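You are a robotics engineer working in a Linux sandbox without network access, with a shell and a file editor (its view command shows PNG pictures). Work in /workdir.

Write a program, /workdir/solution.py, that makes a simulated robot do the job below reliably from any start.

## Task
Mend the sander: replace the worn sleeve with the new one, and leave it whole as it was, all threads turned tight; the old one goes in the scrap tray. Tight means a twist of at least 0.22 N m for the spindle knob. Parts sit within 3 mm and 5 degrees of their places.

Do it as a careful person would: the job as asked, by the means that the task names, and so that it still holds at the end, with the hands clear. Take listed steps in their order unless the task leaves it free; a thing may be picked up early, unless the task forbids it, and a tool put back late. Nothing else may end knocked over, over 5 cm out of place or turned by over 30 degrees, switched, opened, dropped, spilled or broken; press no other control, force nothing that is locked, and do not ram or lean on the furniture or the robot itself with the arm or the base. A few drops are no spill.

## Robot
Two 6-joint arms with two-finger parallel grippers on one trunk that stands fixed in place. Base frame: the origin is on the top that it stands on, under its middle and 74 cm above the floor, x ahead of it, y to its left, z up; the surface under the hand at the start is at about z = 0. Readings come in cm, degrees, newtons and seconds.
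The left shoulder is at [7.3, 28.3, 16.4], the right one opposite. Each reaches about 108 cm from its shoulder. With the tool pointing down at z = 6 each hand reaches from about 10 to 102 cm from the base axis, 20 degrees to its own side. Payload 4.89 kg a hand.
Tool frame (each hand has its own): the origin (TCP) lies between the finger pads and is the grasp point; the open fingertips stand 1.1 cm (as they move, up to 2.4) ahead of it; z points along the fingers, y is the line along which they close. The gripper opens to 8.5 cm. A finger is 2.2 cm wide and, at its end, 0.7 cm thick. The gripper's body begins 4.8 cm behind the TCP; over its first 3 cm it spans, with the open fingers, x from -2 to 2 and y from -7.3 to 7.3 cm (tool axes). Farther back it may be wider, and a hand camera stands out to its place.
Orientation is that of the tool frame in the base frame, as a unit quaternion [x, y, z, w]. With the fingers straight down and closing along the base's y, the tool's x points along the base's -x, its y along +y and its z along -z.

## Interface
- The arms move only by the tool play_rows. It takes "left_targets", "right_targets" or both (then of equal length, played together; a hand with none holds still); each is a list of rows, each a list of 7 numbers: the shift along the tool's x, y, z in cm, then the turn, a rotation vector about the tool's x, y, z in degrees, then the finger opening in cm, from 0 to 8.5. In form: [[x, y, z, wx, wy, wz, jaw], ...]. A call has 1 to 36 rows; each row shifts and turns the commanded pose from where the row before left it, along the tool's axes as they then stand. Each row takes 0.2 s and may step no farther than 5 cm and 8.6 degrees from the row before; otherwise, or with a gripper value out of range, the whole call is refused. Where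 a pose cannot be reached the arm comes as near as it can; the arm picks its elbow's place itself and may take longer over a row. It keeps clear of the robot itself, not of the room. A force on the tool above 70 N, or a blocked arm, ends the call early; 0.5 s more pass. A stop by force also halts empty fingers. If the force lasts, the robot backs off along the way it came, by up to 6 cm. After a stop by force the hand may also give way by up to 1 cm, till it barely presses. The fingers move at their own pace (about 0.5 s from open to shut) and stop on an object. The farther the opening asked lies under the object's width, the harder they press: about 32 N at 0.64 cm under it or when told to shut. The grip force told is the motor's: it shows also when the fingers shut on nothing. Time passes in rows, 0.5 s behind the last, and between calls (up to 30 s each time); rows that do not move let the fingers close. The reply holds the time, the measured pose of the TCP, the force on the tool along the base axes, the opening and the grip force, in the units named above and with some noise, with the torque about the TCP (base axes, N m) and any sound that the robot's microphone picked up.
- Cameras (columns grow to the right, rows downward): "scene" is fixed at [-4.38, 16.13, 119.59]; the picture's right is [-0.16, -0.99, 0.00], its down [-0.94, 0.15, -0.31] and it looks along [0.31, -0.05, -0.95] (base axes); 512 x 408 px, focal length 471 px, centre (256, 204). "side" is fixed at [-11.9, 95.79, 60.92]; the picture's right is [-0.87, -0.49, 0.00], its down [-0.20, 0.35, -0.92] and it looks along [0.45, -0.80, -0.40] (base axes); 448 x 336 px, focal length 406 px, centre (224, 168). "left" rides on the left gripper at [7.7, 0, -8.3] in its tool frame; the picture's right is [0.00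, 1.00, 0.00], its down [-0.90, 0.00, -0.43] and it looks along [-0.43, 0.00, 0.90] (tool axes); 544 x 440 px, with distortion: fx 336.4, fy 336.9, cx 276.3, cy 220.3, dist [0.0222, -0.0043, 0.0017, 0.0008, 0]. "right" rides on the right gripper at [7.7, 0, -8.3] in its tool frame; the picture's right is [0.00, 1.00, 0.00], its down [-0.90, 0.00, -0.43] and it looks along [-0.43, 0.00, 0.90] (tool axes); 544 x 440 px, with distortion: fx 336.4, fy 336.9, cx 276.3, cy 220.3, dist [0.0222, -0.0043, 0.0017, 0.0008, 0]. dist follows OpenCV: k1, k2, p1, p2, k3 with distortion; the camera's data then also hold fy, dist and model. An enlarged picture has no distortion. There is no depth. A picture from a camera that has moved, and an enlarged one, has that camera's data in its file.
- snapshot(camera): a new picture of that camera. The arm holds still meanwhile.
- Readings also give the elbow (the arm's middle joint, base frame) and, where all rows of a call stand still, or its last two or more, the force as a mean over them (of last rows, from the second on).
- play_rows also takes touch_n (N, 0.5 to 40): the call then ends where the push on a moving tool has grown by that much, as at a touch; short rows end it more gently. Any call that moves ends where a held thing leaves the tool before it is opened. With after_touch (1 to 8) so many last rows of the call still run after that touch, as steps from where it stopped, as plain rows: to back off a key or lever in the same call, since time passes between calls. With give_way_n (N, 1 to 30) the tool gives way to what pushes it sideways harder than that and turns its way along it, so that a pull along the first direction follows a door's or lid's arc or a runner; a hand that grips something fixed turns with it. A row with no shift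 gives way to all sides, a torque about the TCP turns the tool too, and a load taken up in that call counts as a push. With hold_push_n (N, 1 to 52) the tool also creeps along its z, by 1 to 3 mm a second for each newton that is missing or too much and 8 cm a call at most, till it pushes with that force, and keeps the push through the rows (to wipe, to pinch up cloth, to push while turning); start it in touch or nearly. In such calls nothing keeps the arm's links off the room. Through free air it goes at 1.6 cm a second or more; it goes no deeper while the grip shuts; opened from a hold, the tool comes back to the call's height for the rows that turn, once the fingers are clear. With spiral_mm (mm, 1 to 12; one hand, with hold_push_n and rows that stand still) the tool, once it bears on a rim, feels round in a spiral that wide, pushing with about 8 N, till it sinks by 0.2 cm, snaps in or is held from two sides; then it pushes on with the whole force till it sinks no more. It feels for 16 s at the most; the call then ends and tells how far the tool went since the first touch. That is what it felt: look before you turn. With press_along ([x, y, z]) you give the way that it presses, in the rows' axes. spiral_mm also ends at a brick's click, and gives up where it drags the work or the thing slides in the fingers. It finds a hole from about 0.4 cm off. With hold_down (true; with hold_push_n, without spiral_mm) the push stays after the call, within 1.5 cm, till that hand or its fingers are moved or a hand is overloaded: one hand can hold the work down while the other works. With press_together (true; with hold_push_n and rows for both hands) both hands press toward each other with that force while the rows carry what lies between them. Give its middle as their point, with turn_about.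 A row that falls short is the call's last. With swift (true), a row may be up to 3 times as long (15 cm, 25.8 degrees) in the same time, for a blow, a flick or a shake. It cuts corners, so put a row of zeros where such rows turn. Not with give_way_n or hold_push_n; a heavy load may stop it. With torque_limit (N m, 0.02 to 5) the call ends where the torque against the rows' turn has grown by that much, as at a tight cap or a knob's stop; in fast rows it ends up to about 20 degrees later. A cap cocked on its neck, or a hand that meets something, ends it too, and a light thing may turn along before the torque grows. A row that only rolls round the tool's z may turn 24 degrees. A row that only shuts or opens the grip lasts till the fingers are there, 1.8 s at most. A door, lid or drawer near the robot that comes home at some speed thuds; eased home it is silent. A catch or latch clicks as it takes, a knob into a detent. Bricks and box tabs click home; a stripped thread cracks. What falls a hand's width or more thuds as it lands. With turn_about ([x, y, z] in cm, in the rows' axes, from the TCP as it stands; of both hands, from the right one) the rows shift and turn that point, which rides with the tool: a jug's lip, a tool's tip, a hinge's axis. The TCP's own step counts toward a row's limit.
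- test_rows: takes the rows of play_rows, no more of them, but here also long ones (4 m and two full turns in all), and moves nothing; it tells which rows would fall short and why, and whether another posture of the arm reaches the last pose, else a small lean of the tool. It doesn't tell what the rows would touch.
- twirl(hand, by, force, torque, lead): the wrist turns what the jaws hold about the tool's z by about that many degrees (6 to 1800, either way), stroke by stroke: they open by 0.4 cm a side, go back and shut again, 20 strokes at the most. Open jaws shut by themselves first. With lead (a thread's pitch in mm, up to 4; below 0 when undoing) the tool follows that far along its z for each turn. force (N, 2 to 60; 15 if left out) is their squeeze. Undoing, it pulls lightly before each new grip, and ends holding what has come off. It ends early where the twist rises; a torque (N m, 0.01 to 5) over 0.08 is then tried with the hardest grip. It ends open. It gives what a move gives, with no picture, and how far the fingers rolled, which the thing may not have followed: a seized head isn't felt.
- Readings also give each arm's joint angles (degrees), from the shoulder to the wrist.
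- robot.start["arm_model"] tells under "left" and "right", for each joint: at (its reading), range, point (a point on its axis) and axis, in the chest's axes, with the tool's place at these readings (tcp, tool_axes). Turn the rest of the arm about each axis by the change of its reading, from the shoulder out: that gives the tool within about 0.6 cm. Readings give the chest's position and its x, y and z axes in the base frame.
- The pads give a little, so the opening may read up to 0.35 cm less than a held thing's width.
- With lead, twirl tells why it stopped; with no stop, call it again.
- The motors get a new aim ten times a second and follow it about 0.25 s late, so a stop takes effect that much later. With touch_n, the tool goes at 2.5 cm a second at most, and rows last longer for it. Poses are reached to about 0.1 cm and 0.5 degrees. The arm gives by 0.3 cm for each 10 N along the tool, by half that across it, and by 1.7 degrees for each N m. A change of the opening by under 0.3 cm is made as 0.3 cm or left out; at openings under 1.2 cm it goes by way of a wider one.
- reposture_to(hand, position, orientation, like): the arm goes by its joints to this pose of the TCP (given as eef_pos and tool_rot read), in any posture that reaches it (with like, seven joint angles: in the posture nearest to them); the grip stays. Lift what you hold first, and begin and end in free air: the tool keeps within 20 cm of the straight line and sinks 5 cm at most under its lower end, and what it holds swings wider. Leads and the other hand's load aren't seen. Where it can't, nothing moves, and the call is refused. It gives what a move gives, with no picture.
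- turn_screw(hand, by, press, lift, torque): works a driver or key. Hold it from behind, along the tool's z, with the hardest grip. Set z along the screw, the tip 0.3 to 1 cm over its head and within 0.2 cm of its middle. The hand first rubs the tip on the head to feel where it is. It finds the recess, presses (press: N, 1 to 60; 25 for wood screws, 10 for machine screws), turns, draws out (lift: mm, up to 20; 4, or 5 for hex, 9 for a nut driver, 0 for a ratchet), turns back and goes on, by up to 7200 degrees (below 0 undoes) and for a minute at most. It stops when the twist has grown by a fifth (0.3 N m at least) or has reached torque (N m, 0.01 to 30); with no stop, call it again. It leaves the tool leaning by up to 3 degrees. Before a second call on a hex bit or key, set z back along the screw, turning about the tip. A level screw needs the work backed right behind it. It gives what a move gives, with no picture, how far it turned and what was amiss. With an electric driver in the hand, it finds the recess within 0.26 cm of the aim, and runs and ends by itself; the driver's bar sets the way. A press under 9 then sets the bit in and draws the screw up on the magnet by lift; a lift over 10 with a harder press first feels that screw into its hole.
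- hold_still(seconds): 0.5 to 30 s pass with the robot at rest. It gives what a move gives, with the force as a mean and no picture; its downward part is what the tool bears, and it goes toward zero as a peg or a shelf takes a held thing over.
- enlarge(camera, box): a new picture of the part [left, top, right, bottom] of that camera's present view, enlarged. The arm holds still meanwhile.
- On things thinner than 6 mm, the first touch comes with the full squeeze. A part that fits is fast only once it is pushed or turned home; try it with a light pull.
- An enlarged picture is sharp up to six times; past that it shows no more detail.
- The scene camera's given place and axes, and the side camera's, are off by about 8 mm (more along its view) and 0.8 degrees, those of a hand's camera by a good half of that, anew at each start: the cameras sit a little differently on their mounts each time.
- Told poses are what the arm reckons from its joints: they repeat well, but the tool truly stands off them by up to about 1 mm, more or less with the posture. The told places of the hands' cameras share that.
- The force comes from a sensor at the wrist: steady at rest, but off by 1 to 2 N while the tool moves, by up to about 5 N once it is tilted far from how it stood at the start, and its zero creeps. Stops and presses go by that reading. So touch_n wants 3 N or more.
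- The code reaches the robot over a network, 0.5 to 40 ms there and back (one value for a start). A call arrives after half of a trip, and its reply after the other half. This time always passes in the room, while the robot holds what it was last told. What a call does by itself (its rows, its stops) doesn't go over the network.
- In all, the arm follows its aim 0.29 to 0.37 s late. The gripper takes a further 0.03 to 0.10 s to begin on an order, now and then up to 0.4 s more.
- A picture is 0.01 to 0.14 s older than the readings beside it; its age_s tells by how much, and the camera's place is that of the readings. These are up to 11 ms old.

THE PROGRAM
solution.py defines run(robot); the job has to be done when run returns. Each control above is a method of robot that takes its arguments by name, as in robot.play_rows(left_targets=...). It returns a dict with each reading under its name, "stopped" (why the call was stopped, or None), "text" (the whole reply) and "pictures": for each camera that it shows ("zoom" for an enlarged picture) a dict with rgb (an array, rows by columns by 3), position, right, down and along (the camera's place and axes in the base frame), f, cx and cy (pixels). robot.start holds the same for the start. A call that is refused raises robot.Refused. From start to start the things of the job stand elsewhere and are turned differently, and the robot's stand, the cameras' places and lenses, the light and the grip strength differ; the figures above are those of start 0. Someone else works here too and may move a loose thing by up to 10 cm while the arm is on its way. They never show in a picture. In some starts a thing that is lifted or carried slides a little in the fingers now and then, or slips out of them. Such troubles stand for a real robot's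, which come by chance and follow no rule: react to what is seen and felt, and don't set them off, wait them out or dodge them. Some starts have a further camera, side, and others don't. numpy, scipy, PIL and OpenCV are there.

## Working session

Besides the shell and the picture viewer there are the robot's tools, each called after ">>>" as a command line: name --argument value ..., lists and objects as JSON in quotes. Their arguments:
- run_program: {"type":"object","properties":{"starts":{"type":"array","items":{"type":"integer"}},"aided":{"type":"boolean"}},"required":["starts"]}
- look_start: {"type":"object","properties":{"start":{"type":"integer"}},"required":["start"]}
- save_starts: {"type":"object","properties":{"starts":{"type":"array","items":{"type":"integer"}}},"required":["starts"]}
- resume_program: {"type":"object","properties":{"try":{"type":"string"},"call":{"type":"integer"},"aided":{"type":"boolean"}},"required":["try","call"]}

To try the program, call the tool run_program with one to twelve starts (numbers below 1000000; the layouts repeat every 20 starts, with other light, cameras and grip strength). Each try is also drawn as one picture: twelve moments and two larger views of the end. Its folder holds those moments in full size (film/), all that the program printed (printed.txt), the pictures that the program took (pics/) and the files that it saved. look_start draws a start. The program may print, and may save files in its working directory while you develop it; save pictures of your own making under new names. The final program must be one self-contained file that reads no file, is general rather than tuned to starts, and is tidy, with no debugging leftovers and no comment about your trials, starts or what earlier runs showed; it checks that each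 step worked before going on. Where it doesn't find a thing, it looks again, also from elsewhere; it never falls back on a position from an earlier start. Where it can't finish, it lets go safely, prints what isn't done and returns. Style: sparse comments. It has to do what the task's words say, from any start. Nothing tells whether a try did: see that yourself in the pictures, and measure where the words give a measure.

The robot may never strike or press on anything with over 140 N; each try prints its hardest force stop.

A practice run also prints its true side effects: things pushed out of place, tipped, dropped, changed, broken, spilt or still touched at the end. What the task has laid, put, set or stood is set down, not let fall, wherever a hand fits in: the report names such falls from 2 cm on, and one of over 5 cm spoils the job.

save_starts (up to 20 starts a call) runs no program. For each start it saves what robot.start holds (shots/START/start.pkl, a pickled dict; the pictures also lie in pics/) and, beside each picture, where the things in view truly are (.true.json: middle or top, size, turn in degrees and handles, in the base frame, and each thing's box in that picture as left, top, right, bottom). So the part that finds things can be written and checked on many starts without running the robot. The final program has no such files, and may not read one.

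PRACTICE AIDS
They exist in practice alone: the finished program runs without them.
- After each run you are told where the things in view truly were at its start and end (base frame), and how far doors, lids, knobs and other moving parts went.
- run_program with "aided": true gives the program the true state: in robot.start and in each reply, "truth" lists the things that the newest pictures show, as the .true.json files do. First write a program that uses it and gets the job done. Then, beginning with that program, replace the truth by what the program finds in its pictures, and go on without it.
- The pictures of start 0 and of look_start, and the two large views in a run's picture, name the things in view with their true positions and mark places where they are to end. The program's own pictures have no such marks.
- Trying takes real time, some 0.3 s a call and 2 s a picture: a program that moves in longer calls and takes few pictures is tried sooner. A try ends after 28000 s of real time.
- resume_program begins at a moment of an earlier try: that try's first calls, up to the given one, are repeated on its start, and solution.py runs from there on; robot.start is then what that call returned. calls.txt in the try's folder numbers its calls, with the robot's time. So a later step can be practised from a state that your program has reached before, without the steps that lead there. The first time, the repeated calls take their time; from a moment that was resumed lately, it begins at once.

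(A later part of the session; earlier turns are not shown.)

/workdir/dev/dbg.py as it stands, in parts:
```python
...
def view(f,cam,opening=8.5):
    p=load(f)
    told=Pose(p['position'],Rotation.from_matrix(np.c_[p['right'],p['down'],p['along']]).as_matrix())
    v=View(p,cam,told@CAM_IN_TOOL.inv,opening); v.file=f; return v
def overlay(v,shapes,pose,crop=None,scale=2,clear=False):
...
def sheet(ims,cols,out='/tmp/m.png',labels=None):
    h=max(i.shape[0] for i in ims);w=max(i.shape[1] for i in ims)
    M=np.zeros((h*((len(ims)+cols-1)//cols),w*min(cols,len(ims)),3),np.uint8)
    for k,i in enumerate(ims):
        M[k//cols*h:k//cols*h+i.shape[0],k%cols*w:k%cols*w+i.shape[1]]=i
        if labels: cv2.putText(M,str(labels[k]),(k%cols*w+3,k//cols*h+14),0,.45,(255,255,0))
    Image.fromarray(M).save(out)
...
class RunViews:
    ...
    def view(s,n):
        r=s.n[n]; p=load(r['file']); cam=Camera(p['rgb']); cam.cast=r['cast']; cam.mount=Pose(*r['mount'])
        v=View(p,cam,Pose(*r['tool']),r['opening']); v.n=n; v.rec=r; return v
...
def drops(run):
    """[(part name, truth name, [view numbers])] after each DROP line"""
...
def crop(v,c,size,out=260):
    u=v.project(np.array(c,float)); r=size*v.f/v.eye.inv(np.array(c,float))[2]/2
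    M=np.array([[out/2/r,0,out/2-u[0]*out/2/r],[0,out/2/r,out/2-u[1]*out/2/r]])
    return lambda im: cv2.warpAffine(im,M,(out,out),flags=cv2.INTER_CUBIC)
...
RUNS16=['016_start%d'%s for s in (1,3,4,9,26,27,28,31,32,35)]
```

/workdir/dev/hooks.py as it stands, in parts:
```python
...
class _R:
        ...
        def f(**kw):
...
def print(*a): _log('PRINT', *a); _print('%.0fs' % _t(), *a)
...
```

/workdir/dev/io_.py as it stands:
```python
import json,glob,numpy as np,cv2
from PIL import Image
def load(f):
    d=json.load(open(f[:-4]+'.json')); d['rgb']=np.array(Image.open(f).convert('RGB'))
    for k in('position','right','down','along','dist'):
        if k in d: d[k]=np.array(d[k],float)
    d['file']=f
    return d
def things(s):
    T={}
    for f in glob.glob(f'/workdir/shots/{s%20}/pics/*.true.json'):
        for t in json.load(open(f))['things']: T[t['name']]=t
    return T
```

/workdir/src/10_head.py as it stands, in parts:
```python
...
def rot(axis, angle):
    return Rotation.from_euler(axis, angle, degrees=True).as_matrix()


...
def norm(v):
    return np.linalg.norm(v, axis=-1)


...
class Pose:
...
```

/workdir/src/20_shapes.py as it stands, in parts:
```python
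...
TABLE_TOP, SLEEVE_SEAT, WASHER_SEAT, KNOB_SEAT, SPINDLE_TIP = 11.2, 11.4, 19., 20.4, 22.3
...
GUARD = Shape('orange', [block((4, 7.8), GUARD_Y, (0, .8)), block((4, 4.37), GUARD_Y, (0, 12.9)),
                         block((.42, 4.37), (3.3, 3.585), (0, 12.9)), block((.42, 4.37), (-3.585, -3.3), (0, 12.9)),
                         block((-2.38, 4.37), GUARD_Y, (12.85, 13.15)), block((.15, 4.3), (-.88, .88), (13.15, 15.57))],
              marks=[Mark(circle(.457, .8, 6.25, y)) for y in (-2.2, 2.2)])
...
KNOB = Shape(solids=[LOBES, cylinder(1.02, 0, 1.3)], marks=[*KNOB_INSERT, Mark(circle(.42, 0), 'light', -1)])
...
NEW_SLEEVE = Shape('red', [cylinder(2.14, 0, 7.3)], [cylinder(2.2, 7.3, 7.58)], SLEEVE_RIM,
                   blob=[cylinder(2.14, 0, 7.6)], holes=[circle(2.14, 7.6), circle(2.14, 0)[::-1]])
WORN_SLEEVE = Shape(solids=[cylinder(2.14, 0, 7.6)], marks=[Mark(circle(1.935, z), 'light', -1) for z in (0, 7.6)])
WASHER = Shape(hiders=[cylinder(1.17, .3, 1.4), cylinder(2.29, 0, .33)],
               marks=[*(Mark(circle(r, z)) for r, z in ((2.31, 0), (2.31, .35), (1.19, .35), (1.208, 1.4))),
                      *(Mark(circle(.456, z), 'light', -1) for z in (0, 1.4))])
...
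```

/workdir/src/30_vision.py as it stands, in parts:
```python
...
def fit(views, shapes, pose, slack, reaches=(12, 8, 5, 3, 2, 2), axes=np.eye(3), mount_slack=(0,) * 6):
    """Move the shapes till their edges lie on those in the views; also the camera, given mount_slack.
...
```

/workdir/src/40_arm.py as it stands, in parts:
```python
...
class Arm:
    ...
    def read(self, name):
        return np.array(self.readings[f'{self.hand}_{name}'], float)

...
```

```bash
cd /workdir && sed -n 331,800p src/50_job.py; cat dev/hooks.py dev/x_drop.py dev/dbg.py
```

```text
                if not np.isfinite(left.min()):
                    break
                xy = bench.xy[np.unravel_index(left.argmin(), left.shape)]
                left[norm(bench.xy - xy) < 3] = np.inf
                tool = self.roomiest(arm, self.holding(arm, xy, 0), part, most)
                if tool:
                    return tool @ arm.grip
        raise Failed(f'there is no room on the bench for the {part.name}')

    def holding(self, arm, xy, level):
        """Poses of the tool that stand the held part on that level."""
        return [resting(arm.held.shape, rot('z', yaw), xy, level) @ arm.grip.inv for yaw in ALL_YAWS]

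    def set_down(self, arm, place):
        part = arm.held
        self.reach(arm, place.moved(3 * UP) @ arm.grip.inv)
        self.inspect(arm)
        arm.go(place.moved(1.2 * UP) @ arm.grip.inv, step=1)
        arm.feel(-1.8 * UP, 3.5, step=.3)
        if abs(self.inspect(arm).p[2] - place.p[2]) > .45:
            self.bench.free[norm(self.bench.xy - place.p[:2]) < 3] = False
            arm.go(arm.pose.moved(3 * UP))
            raise Setback('it does not stand on the surface')
        self.release(arm)

    def release(self, arm):
        arm.let_go(arm.held.opened)
        arm.go(arm.pose.moved(5 * UP), step=1.5)

    def lay_aside(self, arm):
        part = arm.held
        self.set_down(arm, self.free_place(arm))
        if not self.confirm(arm, part):
            self.search(part, part.middle())

    def scrap(self, arm):
        bench = self.bench
        for _ in range(4):
            tool = self.roomiest(arm, self.holding(arm, bench.tray.p[:2], .4), self.worn)
            if not tool:
                raise Setback('the tray is out of reach')
            self.reach(arm, tool.moved(6 * UP))
            self.inspect(arm)
            aim = bench.tray.p
            pose, support = fit([self.glance(arm)], [TRAY], bench.tray, (1, 1, .1, 0, 0, 5), reaches=(20, 12, 8, 5, 3, 2))
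            if support > .5:
                bench.tray = pose
            else:
                self.find_tray()
            if norm(bench.tray.p - aim) < 1:
                break
        self.set_down(arm, resting(WORN_SLEEVE, rot('z', (tool @ arm.grip).yaw), bench.tray.p[:2], .4))
        if not (self.confirm(arm, self.worn) and bench.in_tray(self.worn.middle())):
            raise Setback('it is not to be seen in the tray')

    def slide_on(self, arm):
        """Lower the held part onto its seat; the knob only as far as the thread's start."""
        part, sander = arm.held, arm.sander
        seat = sander.moved(part.seat * UP)
        if part.is_round:
            tool = self.roomiest(arm, self.holding(arm, seat.p[:2], part.seat + part.entry), part)
            if not tool:
                raise Setback('the spindle is out of reach')
            yaw = arm.heading(seat.p) + MAX_TWIST if part is self.knob else tool.yaw
            seat = Pose(seat.p, rot('z', yaw - arm.grip.inv.yaw))
        entry = seat.moved(part.entry * UP)
        if part is self.guard:
            self.reach(arm, entry.moved(sander.R @ [10, 0, 1]) @ arm.grip.inv)
            self.inspect(arm)
            arm.go(entry.moved(UP) @ arm.grip.inv, step=2)
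        else:
            self.reach(arm, entry.moved(1.5 * UP) @ arm.grip.inv)
        for nudge in NUDGES:
            self.inspect(arm)
            arm.go(entry.moved(at(nudge, 0)) @ arm.grip.inv, step=1, fine=True)
            arm.feel(-(part.entry + .4) * UP, 4.5, step=.4)
            height = self.inspect(arm).p[2] - seat.p[2]
            if height < (1.25 if part is self.knob else .22):
                part.seated = True
                return
            arm.go(arm.pose.moved((part.entry - height) * UP), step=1)
        raise Setback('it does not go onto its seat')

    def refit(self, arm):
        part = arm.held
        self.slide_on(arm)
        if part is self.knob:
            self.screw_in(arm)
        self.release(arm)
        if part is not self.washer:
            seat = arm.sander.moved(part.seat * UP)
            pose, support = fit([self.spindle_hidden(arm.look(), part, seat)], [part.shape], part.pose,
                                (.3, .3, .3, 1, 1, 2))
            if support < .4 or norm(pose.p - seat.p) > .3 or pose.tilt > 4:
                raise Setback('it did not stay on its seat')

    # ---- the knob's thread

    def regrip(self, arm, twist, height):
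        """Open, roll to that twist of the wrist and shut again on the knob, which stands so high above its seat."""
        place = arm.sander(self.knob.grasp + (KNOB_SEAT + height) * UP)
        arm.let_go(4.4)
        arm.roll(twist - arm.twist(arm.pose))
        arm.go(tool_pose(place, arm.heading(place) + twist), fine=True)
        self.knob.pose = arm.sander.moved((KNOB_SEAT + height) * UP)
        if not self.close_on(arm, self.knob):
            raise Setback('it is not on the spindle')

    def unscrew(self, arm):
        stroke = 2 * MAX_TWIST
        for _ in range(14):
            arm.roll(stroke, rise=PITCH * stroke / 360)
            height = self.inspect(arm).p[2] - KNOB_SEAT
            if height > .5 and not arm.feel(.6 * UP, 5, step=.15):
                return
            self.regrip(arm, -MAX_TWIST, height)
        raise Failed('the knob does not come off')

    def screw_in(self, arm):
        for _ in range(16):
            height = self.inspect(arm).p[2] - KNOB_SEAT
            stroke, idle = arm.twist(arm.pose) + MAX_TWIST, arm.read('moment')[2]
            pace = 23.5 if height > .3 else 8
            if arm.roll(-stroke, rise=-PITCH * stroke / 360, pace=pace, torque_limit=.12):
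                while arm.twist(arm.pose) > 2 - MAX_TWIST:
                    torque = arm.read('moment')[2] - idle
                    if torque > TIGHT:
                        if self.inspect(arm).p[2] - KNOB_SEAT > .2:
                            raise Setback('it is tight before it is home')
                        return
                    arm.roll(-1.5 if torque > .06 else -8)
            self.regrip(arm, MAX_TWIST, self.inspect(arm).p[2] - KNOB_SEAT)
        raise Failed('the knob does not tighten')

    # ---- the whole

    def recover(self, part, dropped):
        arm = self.active
        near = part.middle() if part.pose else None
        if arm.held and not dropped:
            if part.seated:
                arm.feel(-(part.pose.p[2] - part.seat + .3) * UP, 4.5)
                self.release(arm)
            else:
                self.lay_aside(arm)
            return
        if arm.held:
            near = (arm.pose @ arm.grip)(part.shape.middle)
        arm.let_go(WIDE_OPEN if dropped else part.opened)
        arm.go(arm.pose.moved(6 * UP))
        self.search(part, near)

    def handle(self, part, deliver, arms):
        for _ in range(5):
            try:
                return deliver(self.pick(part, arms))
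            except Setback as trouble:
                print(f'{part.name}: {trouble}; trying again')
                self.recover(part, isinstance(trouble, Dropped))
        raise Failed(f'the {part.name} could not be handled')

    def nearest(self, point):
        return sorted(self.arms, key=lambda arm: norm(arm.base - point[:2]))

    def prepare(self):
        views = self.find_sander()
        self.bench.note(views[0])
        views += itertools.islice(self.lookouts(self.active), 1, 3)
        self.search(self.new, None, views)
        self.find_tray(views)

    def take_knob_off(self, arms):
        self.use(arms[0])
        self.study_sander(arms[0])
        self.handle(self.knob, self.lay_aside, arms)

    def steps(self):
        yield 'find the sander, the new sleeve and the tray', self.prepare
        arms = self.nearest(self.new.pose.p)
        yield 'take the guard off', lambda: self.handle(self.guard, self.lay_aside, arms)
        yield 'take the knob off', lambda: self.take_knob_off(arms)
        yield 'take the washer off', lambda: self.handle(self.washer, self.lay_aside, arms)
        yield 'scrap the worn sleeve', lambda: self.handle(self.worn, self.scrap, self.nearest(self.bench.tray.p))
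        for part in (self.new, self.washer, self.knob, self.guard):
            yield f'fit the {part.name}', lambda: self.handle(part, self.refit, arms)


def run(robot):
    job = Job(robot)
    try:
        for name, step in job.steps():
            step()
        print('The sander is mended.')
    except (Failed, Setback, robot.Refused) as trouble:
        print(f'Not done: {name} and what follows ({trouble}).')
    job.park(job.active)


# ======== dev hooks (not part of the final program)
import pickle as _pk, traceback as _tb
np.set_printoptions(precision=2, suppress=True, linewidth=200)
_LOG = []; _V = []; _T = {}; _J = []
def _t(): return _J[0].arms[0].readings['t'] if _J else 0
def _log(*a): _LOG.append('%6.1f ' % _t() + ' '.join(str(x) for x in a))
def _pp(p): return 'None' if p is None else '%s y%.1f t%.1f' % (p.p, p.yaw, p.tilt)
class _R:
    def __init__(s, r): s.r = r; s.n = 0; s.start = r.start; s.Refused = r.Refused
    def __getattr__(s, k):
        def f(**kw):
            s.n += 1
            o = getattr(s.r, k)(**kw)
            if k in ('snapshot', 'enlarge'):
                _T.clear(); _T.update({t['name']: t for t in o.get('truth', [])})
            elif k == 'play_rows':
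                h = 'right' if 'right_targets' in kw else 'left'
                ex = [l[:160] for l in o['text'].split('\n') if not l.startswith(('left_', 'right_', 'chest', 't:', 'right joints', 'left joints', 'stopped in', 'head pan'))]
                rows = kw[h + '_targets']
                _LOG.append('%6.1f    #%d %s n%d %s p%s F%s M%.3f op%s g%s %s %s' % (o['t'], s.n, h[0], len(rows), {a: b for a, b in kw.items() if 'targets' not in a} or '', o[h + '_eef_pos'], o[h + '_force'], o[h + '_moment'][2], o[h + '_opening'], o[h + '_grasp_force'], (o['stopped'] or '')[-50:], ex or ''))
            elif k == 'test_rows' and 'fall short' in o['text']: _log('   #%d cannot' % s.n, o['text'][:200].replace('\n', ' '))
            return o
        return f
_look = Arm.look
def _look2(s, zoom_on=None):
    v = _look(s, zoom_on); v.n = s.robot.n
    _V.append(dict(n=v.n, hand=s.hand, zoom=zoom_on is not None, tool=(v.tool.p, v.tool.R), opening=float(s.read('opening')), mount=(s.camera.mount.p, s.camera.mount.R), cast=s.camera.cast, truth=dict(_T), fits=[]))
    return v
Arm.look = _look2
_NAMES = {id(GUARD): 'spindle guard', id(KNOB): 'spindle knob', id(WASHER): 'collar washer', id(NEW_SLEEVE): 'new sleeve', id(WORN_SLEEVE): 'worn sleeve', id(TRAY): 'scrap'}
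_fit = fit
def fit(views, shapes, pose, slack, **kw):
    p, sup = _fit(views, shapes, pose, slack, **kw)
    name = _NAMES.get(id(shapes[0]), 'sander'); who = _tb.extract_stack(limit=2)[0].name; err = ''
    rec = [r for r in _V if r['n'] == views[0].n][0]
    rec['fits'].append((name, who, (pose.p, pose.R), (p.p, p.R), float(sup)))
    t = rec['truth'].get(name)
    if t and 'centre' in t: err = 'ERR %s tilt %s' % (p(shapes[0].middle) - t['centre'], t['tilt'])
    if name == 'sander': err = 'mount %s %s' % (views[0].camera.mount.p, Rotation.from_matrix(views[0].camera.mount.R).as_rotvec(degrees=True))
    _log('  fit', who, name, 'v%d' % views[0].n, 'sup %.2f' % sup, _pp(p), 'd', p.p - pose.p, err)
    return p, sup
def _wrap(name):
    f = getattr(Job, name)
    def g(s, *a, **k):
        _log('>', name, *[getattr(x, 'name', None) or getattr(x, 'hand', None) or (_pp(x) if isinstance(x, Pose) else '') for x in a])
        o = f(s, *a, **k)
        if isinstance(o, (Pose, bool, np.bool_)): _log('<', name, _pp(o) if isinstance(o, Pose) else o)
        if name == 'free_place': _MAPS.append(s.bench.heights())
        return o
    setattr(Job, name, g)
_MAPS = []
for _n in 'study_sander search find_tray take draw_off drum_came_along free_place set_down scrap slide_on screw_in unscrew recover stand_up flip'.split():
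    if hasattr(Job, _n): _wrap(_n)
_init = Job.__init__
def _init2(s, r): _init(s, r); _J[:] = [s]
Job.__init__ = _init2
_print = print
def print(*a): _log('PRINT', *a); _print('%.0fs' % _t(), *a)
_run = run
def run(robot):
    try: _run(_R(robot))
    except Exception: _log(_tb.format_exc()); _print(_tb.format_exc()[-900:])
    finally:
        open('log.txt', 'w').write('\n'.join(_LOG) + '\n'); _pk.dump(dict(views=_V, maps=_MAPS), open('views.pkl', 'wb'))

# ======== experiment: let every part fall and photograph it
_rng = None
def _fall(job, arm, goal):
    part = arm.held
    up, across, _ = job.route(arm, goal)
    arm.go(up)
    rows = arm.rows(up, across, 3) + arm.rows(across, goal, 3)
    k = int(_rng.integers(max(2, len(rows) // 5), len(rows) - 1))
    rows = rows[:k + 1]
    for r in rows[-2:]: r[6] = part.width + 1
    arm.held = arm.grip = None; arm.jaw = part.width + 1
    try: arm.play(rows)
    except Dropped: pass
    _log('DROP', part.name, 'at', arm.pose.p)
    near = arm.pose.p
    arm.set_jaw(8.5); arm.go(arm.pose.moved(6 * UP)); part.pose = None
    name = _NAMES[id(part.shape)]
    for v in job.views_of(arm, at(near, job.bench.level(near) + 4), 34):
        t = _T.get(name)
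        if t: arm.look(np.array(t['centre']))
    t = t or _T.get(name)
    _print(part.name, 'from', near.round(), '->', t and (t['centre'], t['tilt']))
    if t:
        c = np.array(t['centre'])
        for v in job.views_of(arm, c, 14): arm.look(c)
        part.pose = Pose(c - part.shape.middle); part.seated = False
        job.bench.explain(part.pose(part.shape.points))
def _aside(job, arm): _fall(job, arm, job.free_place(arm).moved(3 * UP) @ arm.grip.inv)
def _scrap(job, arm): _fall(job, arm, job.roomiest(arm, job.holding(arm, job.bench.tray.p[:2], 3), job.worn))
def _refit(job, arm):
    _fall(job, arm, job.roomiest(arm, job.holding(arm, arm.sander.p[:2] + [0, -5], 24), job.new)); raise Failed('end of experiment')
Job.lay_aside, Job.scrap, Job.refit = _aside, _scrap, _refit
_run2 = run
def run(robot):
    global _rng
    _rng = np.random.default_rng(int(abs(robot.start['right_eef_pos'][0] * 100)))
    _run2(robot)
import sys,glob; sys.path.insert(0,'/workdir/dev')
from io_ import *
for f in sorted(glob.glob('/workdir/src/[1-4]*.py')): exec(compile(open(f).read(),f,'exec'))
CAM_IN_TOOL=Pose([7.7,0,-8.3],Rotation.from_matrix(np.c_[[0,1,0],[-.903,0,-.4296],[-.4296,0,.903]]).as_matrix())
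def view(f,cam,opening=8.5):
    p=load(f)
    told=Pose(p['position'],Rotation.from_matrix(np.c_[p['right'],p['down'],p['along']]).as_matrix())
    v=View(p,cam,told@CAM_IN_TOOL.inv,opening); v.file=f; return v
def overlay(v,shapes,pose,crop=None,scale=2,clear=False):
    im=cv2.resize(np.clip(v.rgb,0,255).astype(np.uint8),None,fx=scale,fy=scale,interpolation=cv2.INTER_CUBIC)
    if clear:
        c=cv2.resize(v.clear,None,fx=scale,fy=scale,interpolation=cv2.INTER_NEAREST)
        cs,_=cv2.findContours(c,cv2.RETR_LIST,cv2.CHAIN_APPROX_NONE);cv2.drawContours(im,cs,-1,(0,255,255),1)
    allp=[]
    for s in shapes:
        for P,N,t,sg in expected_edges(v,s,pose):
            uv=v.project(P);allp.append(uv)
            off,w=find_edges(v,P,N,t,sg,3)
            for (a,b),o,ww in zip(uv,off,w):
                cv2.circle(im,(int((a+.5)*scale-.5+.5),int((b+.5)*scale-.5+.5)),1 if scale>1.5 else 0,(0,255,0) if abs(o)<1.2 and ww>.5 else (0,80,255),-1)
    if crop and allp:
        a=np.concatenate(allp);m=((a.min(0)+a.max(0))/2*scale).astype(int)
        x0=int(np.clip(m[0]-crop//2,0,max(0,im.shape[1]-crop)));y0=int(np.clip(m[1]-crop//2,0,max(0,im.shape[0]-crop)))
        im=im[y0:y0+crop,x0:x0+crop]
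    return im
def sheet(ims,cols,out='/tmp/m.png',labels=None):
    h=max(i.shape[0] for i in ims);w=max(i.shape[1] for i in ims)
    M=np.zeros((h*((len(ims)+cols-1)//cols),w*min(cols,len(ims)),3),np.uint8)
    for k,i in enumerate(ims):
        M[k//cols*h:k//cols*h+i.shape[0],k%cols*w:k%cols*w+i.shape[1]]=i
        if labels: cv2.putText(M,str(labels[k]),(k%cols*w+3,k//cols*h+14),0,.45,(255,255,0))
    Image.fromarray(M).save(out)
def pics(run,kind='*'): return sorted(glob.glob(f'/workdir/runs/{run}/pics/*_{kind}.png'))
np.set_printoptions(precision=3,suppress=True,linewidth=170)
import pickle
class RunViews:
    """Views of a run, by call number."""
    def __init__(s,run):
        s.run=run; s.d=pickle.load(open(f'/workdir/runs/{run}/views.pkl','rb')); s.recs=s.d['views']
        s.files=[f for f in sorted(glob.glob(f'/workdir/runs/{run}/pics/*.png'),key=lambda f:int(f.split('/')[-1].split('_')[0])) if not f.split('/')[-1].startswith('000')]
        s.byfile={}
        cand=[(f,json.load(open(f[:-4]+'.json'))) for f in s.files if f.endswith(('_zoom.png','_left.png','_right.png'))]
        k=0
        for r in s.recs:
            eye=Pose(*r['tool'])@CAM_IN_TOOL
            kind='zoom' if r['zoom'] else r['hand']
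            j=k
            while j<len(cand) and not(cand[j][0].endswith(kind+'.png') and norm(np.array(cand[j][1]['position'])-eye.p)<.15): j+=1
            if j<len(cand): r['file']=cand[j][0]; k=j+1
        s.n={r['n']:r for r in s.recs}
    def view(s,n):
        r=s.n[n]; p=load(r['file']); cam=Camera(p['rgb']); cam.cast=r['cast']; cam.mount=Pose(*r['mount'])
        v=View(p,cam,Pose(*r['tool']),r['opening']); v.n=n; v.rec=r; return v
import re
def drops(run):
    """[(part name, truth name, [view numbers])] after each DROP line"""
    R=RunViews(run); L=open(f'/workdir/runs/{run}/log.txt').read().split('\n'); out=[]; last=0; cur=None
    TN={'guard':'spindle guard','knob':'spindle knob','washer':'collar washer'}
    for l in L:
        m=re.search(r'#(\d+)',l)
        if m: last=int(m.group(1))
        m=re.search(r'DROP (.*) at',l)
        if m: cur=[m.group(1),TN.get(m.group(1),m.group(1)),last,9999]; out.append(cur)
        if cur and cur[3]==9999 and re.search(r'> (take|study)|PRINT',l): cur[3]=last+3
    return R,[(a,b,[r['n'] for r in R.recs if lo<r['n']<=hi and 'file' in r]) for a,b,lo,hi in out]
def crop(v,c,size,out=260):
    u=v.project(np.array(c,float)); r=size*v.f/v.eye.inv(np.array(c,float))[2]/2
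    M=np.array([[out/2/r,0,out/2-u[0]*out/2/r],[0,out/2/r,out/2-u[1]*out/2/r]])
    return lambda im: cv2.warpAffine(im,M,(out,out),flags=cv2.INTER_CUBIC)
def u8(v): return np.clip(v.rgb,0,255).astype(np.uint8)
RUNS16=['016_start%d'%s for s in (1,3,4,9,26,27,28,31,32,35)]
```

```bash
cd /workdir && ls runs | head -80; ls runs/015_start26 runs/015_start26/film | head -40; cat dev/t_edges.py; cat dev/sec.sh dev/ins.py dev/io_.py
```

```text
002_start0
003_start0
004_start0
005_start0
006_start0
007_start0
008_start0
009_start0
009_start18
009_start9
010_start0
010_start9
011_start0
011_start1
011_start2
011_start3
011_start5
011_start9
012_start0
012_start10
012_start11
012_start15
012_start16
012_start17
012_start18
012_start19
012_start4
012_start6
012_start7
012_start8
013_start1
013_start4
014_start1
014_start3
014_start4
014_start9
015_start20
015_start22
015_start25
015_start26
015_start27
015_start28
015_start30
015_start31
015_start32
015_start33
015_start34
015_start35
016_start1
016_start26
016_start27
016_start28
016_start3
016_start31
016_start32
016_start35
016_start4
016_start9
runs/015_start26:
calls.txt
film
film.png
log.txt
pics
printed.txt
solution.py
views.pkl

runs/015_start26/film:
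00_0s.png
01_25s.png
02_51s.png
03_80s.png
04_105s.png
05_135s.png
06_172s.png
07_212s.png
08_269s.png
09_352s.png
10_442s.png
11_523s.png
exec(open('/workdir/dev/dbg.py').read())
import time
def turns(rests,step,sym=360): return [rot('z',y)@rot('y',t)@rot('z',ph) for t,phs in rests for ph in phs for y in ([0] if t%180==0 else range(0,360,step))]
P={'knob':(KNOB,turns([(0,(0,15,30,45)),(180,(0,15,30,45)),(62,(0,)),(90,(0,))],15)),
   'washer':(WASHER,turns([(0,(0,)),(180,(0,))],15)),
   'worn sleeve':(WORN_SLEEVE,turns([(0,(0,)),(90,(0,)),(68,(0,))],15))}
for name in sys.argv[1:]:
  shape,T=P[name]
  for run in RUNS16:
    R,D=drops(run)
    sander=Pose(*[f for r in R.recs for f in r['fits'] if f[0]=='sander'][-1][3])
    for a,b,ns in D:
        if a!=name: continue
        for n in [n for n in ns if not R.n[n]['zoom'] and b in R.n[n]['truth']][:3]:
            v=R.view(n); t=v.rec['truth'][b]; c=np.array(t['centre']); t0=time.time(); F=[]
            for k,o in v.rec['truth'].items():
                if k in('spindle guard','new sleeve','spindle knob','collar washer') and k!=b:
                    v=v.without(np.array(o['centre'])+block(*[(-max(o['size'])/2,max(o['size'])/2)]*3)*.8) if norm(np.array(o['centre'])-c)>9 else v
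            for level in (0,TABLE_TOP):
                shown=v.without(sander(cylinder(2.3,11.2,22) if level else TABLE.points))
                for s,p in by_edges(shown,shape,T,level):
                    m=p(shape.middle); q=sander.inv(m); on=TABLE_X[0]<q[0]<TABLE_X[1] and abs(q[1])<12
                    if on==bool(level): F.append((s,p,shown))
            F.sort(key=lambda f:-f[0]); t1=time.time()-t0
            spots=[]
            for s,p,sh in F:
                if all(norm(p(shape.middle)-q[1](shape.middle))>2 for q in spots): spots.append((s,p,sh))
            rank=[i for i,q in enumerate(spots) if norm(q[1](shape.middle)-c)<1.5]
            i=rank[0] if rank else None
            print(run[4:],n,'t',t['tilt'],'z',c[2],'px',v.project(c).round(),'rank',i,'%.2f tilt %.0f err %.1f'%(spots[i][0],spots[i][1].tilt,norm(spots[i][1](shape.middle)-c)) if rank else '', 'others',np.array([q[0] for j,q in enumerate(spots[:4]) if j!=i]).round(2),'%.1fs'%t1)
#!/bin/sh
# sec.sh run 'start regex' 'end regex'
awk -v a="$2" -v b="$3" '$0~a{f=1} f&&n++>0&&b!=""&&$0~b{exit} f{print}' runs/$1/log.txt | grep -v recognise | sed 's/es on the row.*//' | cut -c1-${W:-150}
import sys,re
for run in sys.argv[1:]:
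    L=open(f'/workdir/runs/{run}/log.txt').read().split('\n'); out=[]; on=False
    for i,l in enumerate(L):
        if '> slide_on' in l: on=True; out.append('|'); lastv=None; continue
        if on and re.search(r'> |fit refit',l): on=False
        if on and 'touch_n' in l:
            m=re.search(r'p\[(.*?)\] F\[(.*?)\]',l); z=m.group(1).split(', ')[2]
            out.append(z+('*' if 'row' in l or 'asked' in l else '')+'(%s)'%m.group(2).replace(' ',''))
    print(run,' '.join(out))
import json,glob,numpy as np,cv2
from PIL import Image
def load(f):
    d=json.load(open(f[:-4]+'.json')); d['rgb']=np.array(Image.open(f).convert('RGB'))
    for k in('position','right','down','along','dist'):
        if k in d: d[k]=np.array(d[k],float)
    d['file']=f
    return d
def things(s):
    T={}
    for f in glob.glob(f'/workdir/shots/{s%20}/pics/*.true.json'):
        for t in json.load(open(f))['things']: T[t['name']]=t
    return T
```

View /workdir/start0/pics/000_side.png

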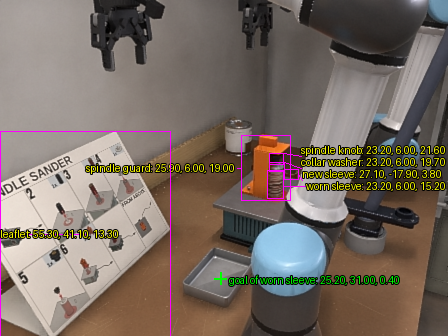

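View /workdir/runs/015_start26/film.png

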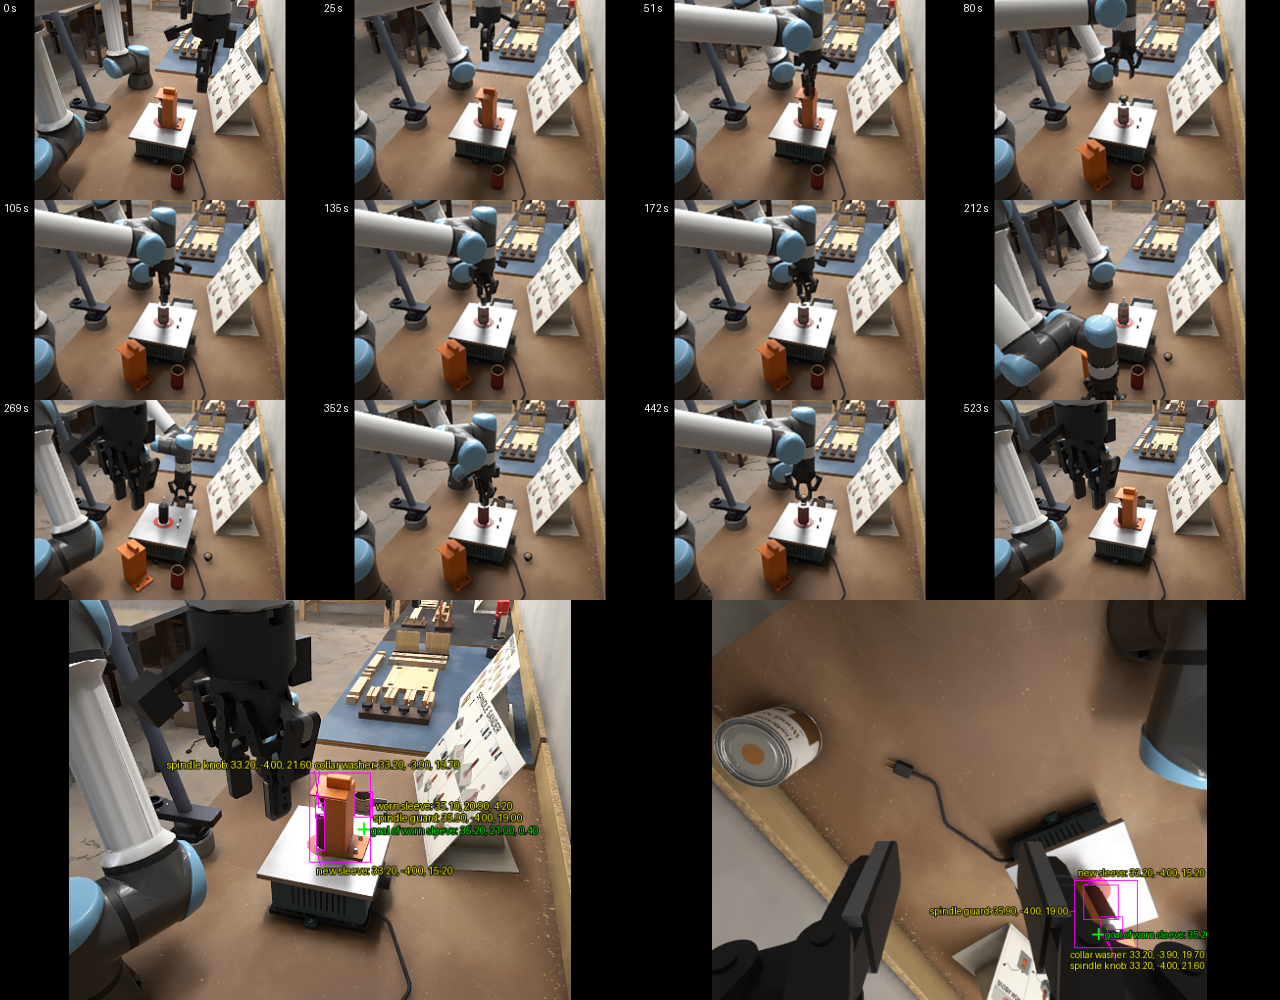

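```bash
cd /workdir && for r in runs/016_*; do echo $r; cat $r/printed.txt | cut -c1-140; done; grep -n "left the tool" -B12 -A6 runs/015_start25/log.txt | cut -c1-200; grep -l "left the tool" runs/*/calls.txt runs/*/printed.txt runs/*/log.txt
```

```text
runs/016_start1
guard from [48. -7. 23.] -> ([48.8, -19.4, 3.4], 103)
knob from [42. -4. 27.] -> ([69.5, 18.1, 1.5], 62)
washer from [35. -4. 27.] -> ([32.6, -2.1, 12.2], 162)
worn sleeve from [30. 13. 32.] -> ([3.1, 28.3, 2.1], 90)
new sleeve from [28. -9. 32.] -> ([30.9, -12.9, 15.0], 0)
352s Not done: fit the new sleeve and what follows (end of experiment).
runs/016_start26
guard from [ 36. -15.  40.] -> ([56.1, -56.2, 3.6], 90)
knob from [ 28. -23.  15.] -> ([-1.4, -29.0, 1.2], 180)
washer from [ 30. -15.  27.] -> ([31.1, -12.3, 11.9], 0)
worn sleeve from [35. 21. 17.] -> ([35.4, 21.6, 4.2], 0)
new sleeve from [ 37. -14.  32.] -> ([38.9, -21.4, 2.2], 90)
387s Not done: fit the new sleeve and what follows (end of experiment).
runs/016_start27
guard from [ 42. -20.  30.] -> ([40.9, -35.1, 3.4], 103)
knob from [39. -9. 27.] -> ([37.7, -2.8, 12.7], 62)
washer from [ 40. -14.  27.] -> ([43.4, -10.1, 11.9], 180)
worn sleeve from [34. 15. 31.] -> ([34.4, 8.8, 15.0], 0)
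new sleeve from [31. -9. 32.] -> ([29.7, -12.4, 3.8], 0)
382s Not done: fit the new sleeve and what follows (end of experiment).
runs/016_start28
guard from [43. -3. 22.] -> ([37.7, 9.8, 3.6], 90)
knob from [39. -4. 27.] -> ([42.9, -4.8, 1.5], 62)
washer from [ 45. -20.  12.] -> ([46.8, -20.1, 0.7], 180)
worn sleeve from [26. 26. 16.] -> ([25.6, 26.0, 4.2], 0)
new sleeve from [ 27. -11.  32.] -> ([25.5, -21.3, 2.2], 90)
398s Not done: fit the new sleeve and what follows (end of experiment).
runs/016_start3
guard from [ 34. -22.  30.] -> ([40.8, -27.3, 3.4], 103)
knob from [52. -7. 15.] -> ([52.8, -5.9, 1.5], 62)
washer from [ 60. -19.  15.] -> ([60.4, -19.1, 0.7], 0)
worn sleeve from [35. 21. 17.] -> ([35.6, 21.2, 4.2], 0)
359s Not done: fit the new sleeve and what follows (the new sleeve has fallen over).
runs/016_start31
guard from [42. -5. 22.] -> ([49.0, -4.3, 7.8], 0)
knob from [ 40. -16.  27.] -> ([44.8, -25.8, 1.5], 62)
washer from [ 27. -15.  27.] -> ([26.5, -5.9, 12.5], 139)
worn sleeve from [25. 21. 32.] -> ([25.2, 18.3, 2.6], 90)
new sleeve from [ 26. -14.  32.] -> ([26.2, -32.0, 2.2], 90)
380s Not done: fit the new sleeve and what follows (end of experiment).
runs/016_start32
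guard from [ 33. -20.  28.] -> ([33.4, -17.6, 7.8], 0)
knob from [37. -2. 27.] -> ([55.2, 0.0, 1.5], 62)
washer from [38. -4. 27.] -> ([36.8, -3.7, 0.7], 0)
worn sleeve from [24. 18. 32.] -> ([24.1, 29.7, 3.9], 113)
new sleeve from [22. -7. 32.] -> ([14.4, -18.3, 2.2], 90)
399s Not done: fit the new sleeve and what follows (end of experiment).
runs/016_start35
guard from [42.  4. 25.] -> ([45.4, 17.4, 3.8], 89)
knob from [37.  4. 27.] -> ([34.1, 2.6, 12.8], 90)
washer from [45. -2. 27.] -> ([42.6, 0.3, 0.7], 0)
worn sleeve from [24. 23. 31.] -> ([24.0, 16.3, 15.0], 0)
new sleeve from [23.  1. 32.] -> ([25.6, -3.6, 15.0], 0)
383s Not done: fit the new sleeve and what follows (end of experiment).
runs/016_start4
guard from [35. -3. 38.] -> ([19.0, -9.4, 3.4], 103)
knob from [34.  0. 27.] -> ([33.7, 2.8, 12.4], 0)
washer from [47.  5. 26.] -> ([52.5, 9.1, 0.7], 180)
worn sleeve from [35. 36. 17.] -> ([35.0, 36.0, 4.2], 0)
new sleeve from [34.  3. 32.] -> ([46.1, -7.9, 2.2], 90)
412s Not done: fit the new sleeve and what follows (end of experiment).
runs/016_start9
guard from [ 29. -24.  22.] -> ([18.8, -30.6, 3.6], 90)
knob from [39. -7. 27.] -> ([47.5, -11.4, 1.6], 90)
washer from [ 27. -12.  27.] -> ([32.0, -34.0, 0.7], 0)
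worn sleeve from [25. 21. 26.] -> ([26.6, 25.8, 3.8], 69)
new sleeve from [ 19. -15.  32.] -> ([9.9, -20.3, 2.1], 90)
380s Not done: fit the new sleeve and what follows (end of experiment).
runs/010_start0/printed.txt
runs/011_start0/printed.txt
runs/012_start0/printed.txt
```

```bash
cd /workdir && cat runs/015_start25/printed.txt; grep -n "PRINT" -B14 -A6 runs/015_start25/log.txt | cut -c1-220 | head -70; for r in 010 011 012; do echo; grep -n "left the tool" -B3 -A3 runs/${r}_start0/printed.txt | cut -c1-240; done
```

```text
209s washer: it slipped out of the fingers; trying again
357s Not done: take the washer off and what follows (the washer could not be gripped).
157- 201.4    #167 r n9 {'touch_n': 6} p[28.31, -8.95, 21.97] F[0.0, -0.1, 0.7] M0.000 op4.23 g0.1  
158- 202.4    #168 r n1  p[28.3, -8.97, 21.88] F[-0.1, 0.2, 0.5] M0.010 op4.23 g0.0  
159- 203.5    #169 r n1  p[28.35, -9.0, 21.88] F[-0.2, 0.2, 0.6] M0.000 op2.42 g38.8  
160- 203.5   fit inspect collar washer v170 sup 0.64 [28.24 -9.05 19.02] y0.0 t0.2 d [-0.09 -0.1   0.02] ERR [ 0.04 -0.05  0.02] tilt 0
161- 203.5 < take True
162- 203.5 > draw_off right
163- 205.3    #171 r n5 {'touch_n': 12} p[28.32, -8.97, 24.37] F[-0.2, 0.2, -0.3] M-0.030 op2.42 g38.9  
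164- 205.3   fit inspect collar washer v172 sup 0.74 [28.21 -9.06 21.5 ] y0.0 t0.2 d [ 0.   -0.04 -0.02] ERR [ 0.01 -0.06 -0.  ] tilt 0
165- 206.6    #173 r n2  p[28.31, -9.01, 26.56] F[0.0, 0.4, -0.1] M-0.020 op2.42 g39.3  
166- 206.6   fit inspect collar washer v174 sup 0.79 [28.19 -9.06 23.73] y0.1 t0.2 d [-0.01  0.04  0.04] ERR [-0.01 -0.06  0.03] tilt 0
167- 206.6 > free_place right
168- 206.6 < free_place [ 47. -27.   0.] y0.0 t0.0
169- 206.6 > set_down right [ 47. -27.   0.] y0.0 t0.0
170- 209.4    #177 r n9  p[47.15, -26.85, 26.79] F[0.1, 0.2, 0.3] M-0.010 op0.0 g24.6 e tool; the commanded pose is now the measured one ['heard: thud']
171: 209.4 PRINT washer: it slipped out of the fingers; trying again
172- 209.4 > recover washer 
173- 210.9    #178 r n1  p[47.15, -26.87, 26.76] F[-0.3, 0.2, 0.7] M-0.010 op8.5 g0.0  
174- 212.1    #179 r n2  p[47.14, -26.87, 32.73] F[-0.3, 0.2, 0.4] M-0.010 op8.5 g0.0  
175- 212.1 > search washer 
176- 213.3    #181 r n2  p[47.13, -26.85, 38.04] F[-0.8, -0.2, 0.2] M-0.010 op8.5 g0.1  
177- 215.6    #182 r n8  p[45.6, -31.69, 37.97] F[-0.3, 0.7, 0.3] M-0.010 op8.5 g0.0  
--
307- 346.4   fit recognise collar washer v284 sup 0.46 [ 44.69 -27.22   0.01] y-0.2 t0.1 d [-0.1  -0.16  0.01] 
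308- 346.4   fit recognise collar washer v284 sup 0.45 [ 50.16 -44.05   0.  ] y0.2 t0.0 d [ 0.08 -0.08  0.  ] 
309- 348.8    #286 r n7  p[34.07, -27.91, 47.79] F[-0.4, 0.9, 0.0] M0.000 op4.2 g0.1  
310- 349.7    #287 r n1  p[34.03, -28.08, 48.05] F[-0.4, 0.3, 0.2] M-0.010 op4.2 g0.1  
311- 349.7   fit recognise collar washer v288 sup 0.19 [33.48 11.92  0.  ] y0.1 t0.0 d [-0.18  0.08  0.  ] 
312- 349.7   fit recognise collar washer v288 sup 0.60 [ 44.47 -26.77   0.  ] y-0.5 t0.1 d [-0.22 -0.06  0.  ] 
313- 349.7   fit recognise collar washer v288 sup 0.32 [ 50.16 -44.15   0.  ] y-0.1 t0.0 d [ 0.09 -0.39  0.  ] 
314- 354.3    #290 r n18  p[33.99, -25.98, 48.03] F[-0.6, -0.1, 0.3] M0.000 op4.2 g0.2  
315- 354.3   fit recognise collar washer v291 sup 0.60 [ 44.16 -26.52   0.01] y0.2 t0.1 d [-0.2  -0.24  0.01] 
316- 354.3   fit recognise collar washer v291 sup 0.54 [39.5  -6.85 -0.  ] y-0.1 t0.0 d [-0.29 -0.15 -0.  ] 
317- 354.3   fit recognise collar washer v291 sup 0.23 [  9.81 -39.6    0.  ] y-0.0 t0.0 d [-0.23  0.17  0.  ] 
318- 356.7    #293 r n7  p[47.99, -12.01, 47.99] F[-0.8, -0.2, 0.2] M-0.010 op4.2 g0.2  
319- 356.7   fit recognise collar washer v294 sup 0.69 [ 44.08 -26.44   0.01] y-0.0 t0.0 d [-0.27 -0.31  0.01] 
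320- 356.7   fit recognise collar washer v294 sup 0.11 [ 2.5   2.82 -0.  ] y0.1 t0.0 d [ 0.01 -0.1  -0.  ] 
321: 356.7 PRINT Not done: take the washer off and what follows (the washer could not be gripped).
322- 359.4    #296 r n9  p[37.93, -44.05, 47.85] F[-0.8, 0.2, 0.4] M-0.020 op4.2 g0.1  

29-WHERE collar washer [ 53.2 -28. ] ([53.2, -28.0, 0.7], 0) t 213.9
30-INHAND grip collar washer [-0.01 -0.    2.17] tilt 0 yaw -173 op 2.36 31.9 t 218.9 [53.2, -28.0, 0.7]
31-  NOTE t 220.7 ['heard: thud']
32:  STOP t 220.7 stopped in row 6 (right hand): the held thing left the tool; the commanded pose is now the measured one
33-INHAND up collar washer [ 0.16 -0.26 20.95] tilt 0 yaw -165 op 0.0 25.4 t 220.7 [53.4, -28.1, 0.7]
34-INHAND over collar washer [ 34.24 -30.    26.33] tilt 0 yaw -165 op 0.0 25.7 t 223.8 [53.4, -28.1, 0.7]
35-  NOTE t 226.5 ['right hand out of reach, approached as far as the arm can: row 10 (row 10: the arm would meet the other arm; short by 0.8 cm and 0.0 degrees)']

3-INHAND grip spindle guard [0. 0. 0.] tilt 0 yaw 90 op 1.8 32.4 t 29.9 [25.9, 5.9, 19.0]
4-INHAND up3 spindle guard [ 0.04 -0.07  0.05] tilt 0 yaw 90 op 1.8 31.8 t 31.4 [25.9, 5.9, 21.9]
5-INHAND up spindle guard [ 0.   -0.01 -0.01] tilt 0 yaw 90 op 1.8 31.5 t 32.4 [25.9, 5.9, 23.0]
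6:  STOP t 33.6 stopped in row 3 (right hand): the held thing left the tool; the commanded pose is now the measured one
7:LOST t 33.6 p [37.45, 5.84, 30.97] yaw 180.1 F [-0.4, 0.0, 0.4] M [-0.03, -0.06, -0.01] op 0.0 25.9 j6 -137.0 stopped in row 3 (right hand): the held thing left the tool; the commanded pose is now the []
8-  NOTE t 35.1 ['heard: thud']
9-FELL spindle guard ([16.2, -21.7, 3.4], 103)
10-WHERE spindle guard [ 16.2 -21.7] ([16.2, -21.7, 3.4], 103) t 41.1

1-  NOTE t 42.6 ['heard: thud']
2:  STOP t 42.6 stopped in row 8 (right hand): the held thing left the tool; the commanded pose is now the measured one
3:LOST t 42.6 p [32.01, -18.14, 25.43] yaw 90.2 F [-0.1, -0.4, -0.2] M [0.03, 0.0, -0.02] op 3.92 0.1 j6 -70.0 stopped in row 8 (right hand): the held thing left the tool; the commanded pose is now the ['heard: thud']
4-RESULT [('lost', 2, 'up', [32.01, -18.14, 25.43], ([27.8, -22.5, 2.2], 90))]
```

```bash
cd /workdir && cat > dev/t_exam.py <<'EOF'
exec(open('/workdir/dev/dbg.py').read())
import time
def turns(rests,step): return [rot('z',y)@rot(ax,t)@rot('z',ph) for ax,t,phs,rnd in rests for ph in phs for y in ([0] if rnd and t%180==0 else range(0,360,step))]
P={'knob':(KNOB,by_edges,turns([('y',0,(0,15,30,45),1),('y',180,(0,15,30,45),1),('y',62,(0,),1),('y',90,(0,),1)],15),1),
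   'washer':(WASHER,by_edges,turns([('y',0,(0,),1),('y',180,(0,),1)],15),1),
   'worn sleeve':(WORN_SLEEVE,by_edges,turns([('y',0,(0,),1),('y',90,(0,),1),('y',68,(0,),1)],15),0),
   'new sleeve':(NEW_SLEEVE,by_colour,turns([('y',0,(0,),1),('y',90,(0,),1)],15),0),
   'guard':(GUARD,by_colour,turns([('y',0,(0,),0),('y',103,(0,),0),('y',-78,(0,),0),('x',90,(0,),0),('x',-90,(0,),0)],15),0)}
ims=[];labs=[]
for name in sys.argv[1:]:
  shape,finder,T,small=P[name]
  for run in RUNS16:
    R,D=drops(run)
    sander=Pose(*[f for r in R.recs for f in r['fits'] if f[0]=='sander'][-1][3])
    for a,b,ns in D:
        if a!=name: continue
        ns=[n for n in ns if b in R.n[n]['truth']]
        if not ns: print(run,'none'); continue
        t=R.n[ns[-1]]['truth'][b]; c=np.array(t['centre'])
        close=[n for n in ns if R.n[n]['zoom']==bool(small) and (R.n[n]['tool'][0][2]-c[2]<20)==(name!='guard')][:2]
        if not close: print(run,'no close'); continue
        V=[R.view(n) for n in close]; t0=time.time()
        level=TABLE_TOP if c[2]>11 else 0
        F=sorted([f for f in finder(V[0],shape,T,level) if norm(f[1](shape.middle)-c)<3],key=lambda f:-f[0])
        S=[]
        for s,p in F:
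            if sum(abs(p.tilt-q.tilt)<5 for _,q in S)<3: S.append((s,p))
        out=[]
        for s,p in S:
            q,sup=fit(V,[shape],p,(.5,.5,.2,6,6,10),reaches=(20,12,8,5,3,2,2))
            out.append((sup,s,p.tilt,q))
        out.sort(key=lambda o:-o[0])
        if not out: print(run,'nothing'); continue
        print(run[4:],len(V),'t',t['tilt'],'z',c[2],'| best %.2f tilt %.0f err %s |'%(out[0][0],out[0][3].tilt,(out[0][3](shape.middle)-c).round(1)),' '.join('%.2f/%.2f:%.0f>%.0f'%(o[0],o[1],o[2],o[3].tilt) for o in out[:7]),'%.1fs'%(time.time()-t0))
        for v in V: ims.append(crop(v,c,{'guard':22}.get(name,7 if small else 11),260)(overlay(v,[shape],out[0][3],scale=1))); labs.append(run[9:])
sheet(ims,6,labels=labs)
EOF
python3 dev/t_exam.py knob
```

```text
016_start1 no close
start3 2 t 62 z 1.5 | best 0.58 tilt 61 err [ 0.  -0.1 -0. ] | 0.58/0.29:62>61 0.56/0.32:62>61 0.38/0.20:90>90 0.37/0.27:90>90 0.30/0.24:62>63 0.28/0.20:180>179 0.28/0.18:180>179 0.5s
start4 2 t 0 z 12.4 | best 0.64 tilt 1 err [-0.  -0.1 -0.1] | 0.64/0.23:0>1 0.62/0.19:0>1 0.61/0.25:0>2 0.39/0.20:180>177 0.36/0.20:180>175 0.35/0.18:180>179 0.28/0.20:90>89 0.6s
start9 2 t 90 z 1.6 | best 0.56 tilt 93 err [ 0.1  0.1 -0. ] | 0.56/0.23:90>93 0.56/0.25:90>92 0.25/0.18:90>90 0.22/0.16:62>62 0.22/0.16:180>177 0.20/0.14:180>178 0.18/0.16:62>65 0.6s
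016_start26 no close
start27 2 t 62 z 12.7 | best 0.69 tilt 62 err [-0.  -0.1 -0.1] | 0.69/0.25:62>62 0.63/0.26:62>62 0.56/0.25:62>61 0.48/0.22:90>89 0.30/0.22:90>90 0.29/0.20:90>89 0.29/0.20:180>179 0.6s
start28 2 t 62 z 1.5 | best 0.62 tilt 61 err [ 0. -0. -0.] | 0.62/0.29:62>61 0.60/0.22:62>61 0.59/0.18:62>61 0.38/0.26:90>87 0.36/0.32:90>89 0.32/0.23:90>93 0.28/0.16:180>179 0.6s
start31 2 t 62 z 1.5 | best 0.59 tilt 62 err [0.1 0.  0. ] | 0.59/0.23:62>62 0.54/0.24:62>63 0.28/0.18:90>90 0.28/0.16:90>94 0.26/0.17:90>90 0.24/0.18:180>179 0.24/0.18:180>177 0.6s
start32 2 t 62 z 1.5 | best 0.61 tilt 61 err [-0.1  0.  -0. ] | 0.61/0.31:62>61 0.60/0.18:62>61 0.60/0.21:62>62 0.34/0.24:90>86 0.32/0.18:90>87 0.31/0.20:90>88 0.24/0.18:180>178 0.5s
start35 2 t 90 z 12.8 | best 0.51 tilt 90 err [0.1 0.1 0.1] | 0.51/0.23:90>90 0.39/0.15:90>89 0.23/0.10:180>179 0.23/0.14:62>60 0.21/0.14:62>61 0.21/0.10:0>1 0.16/0.11:0>1 0.6s
```

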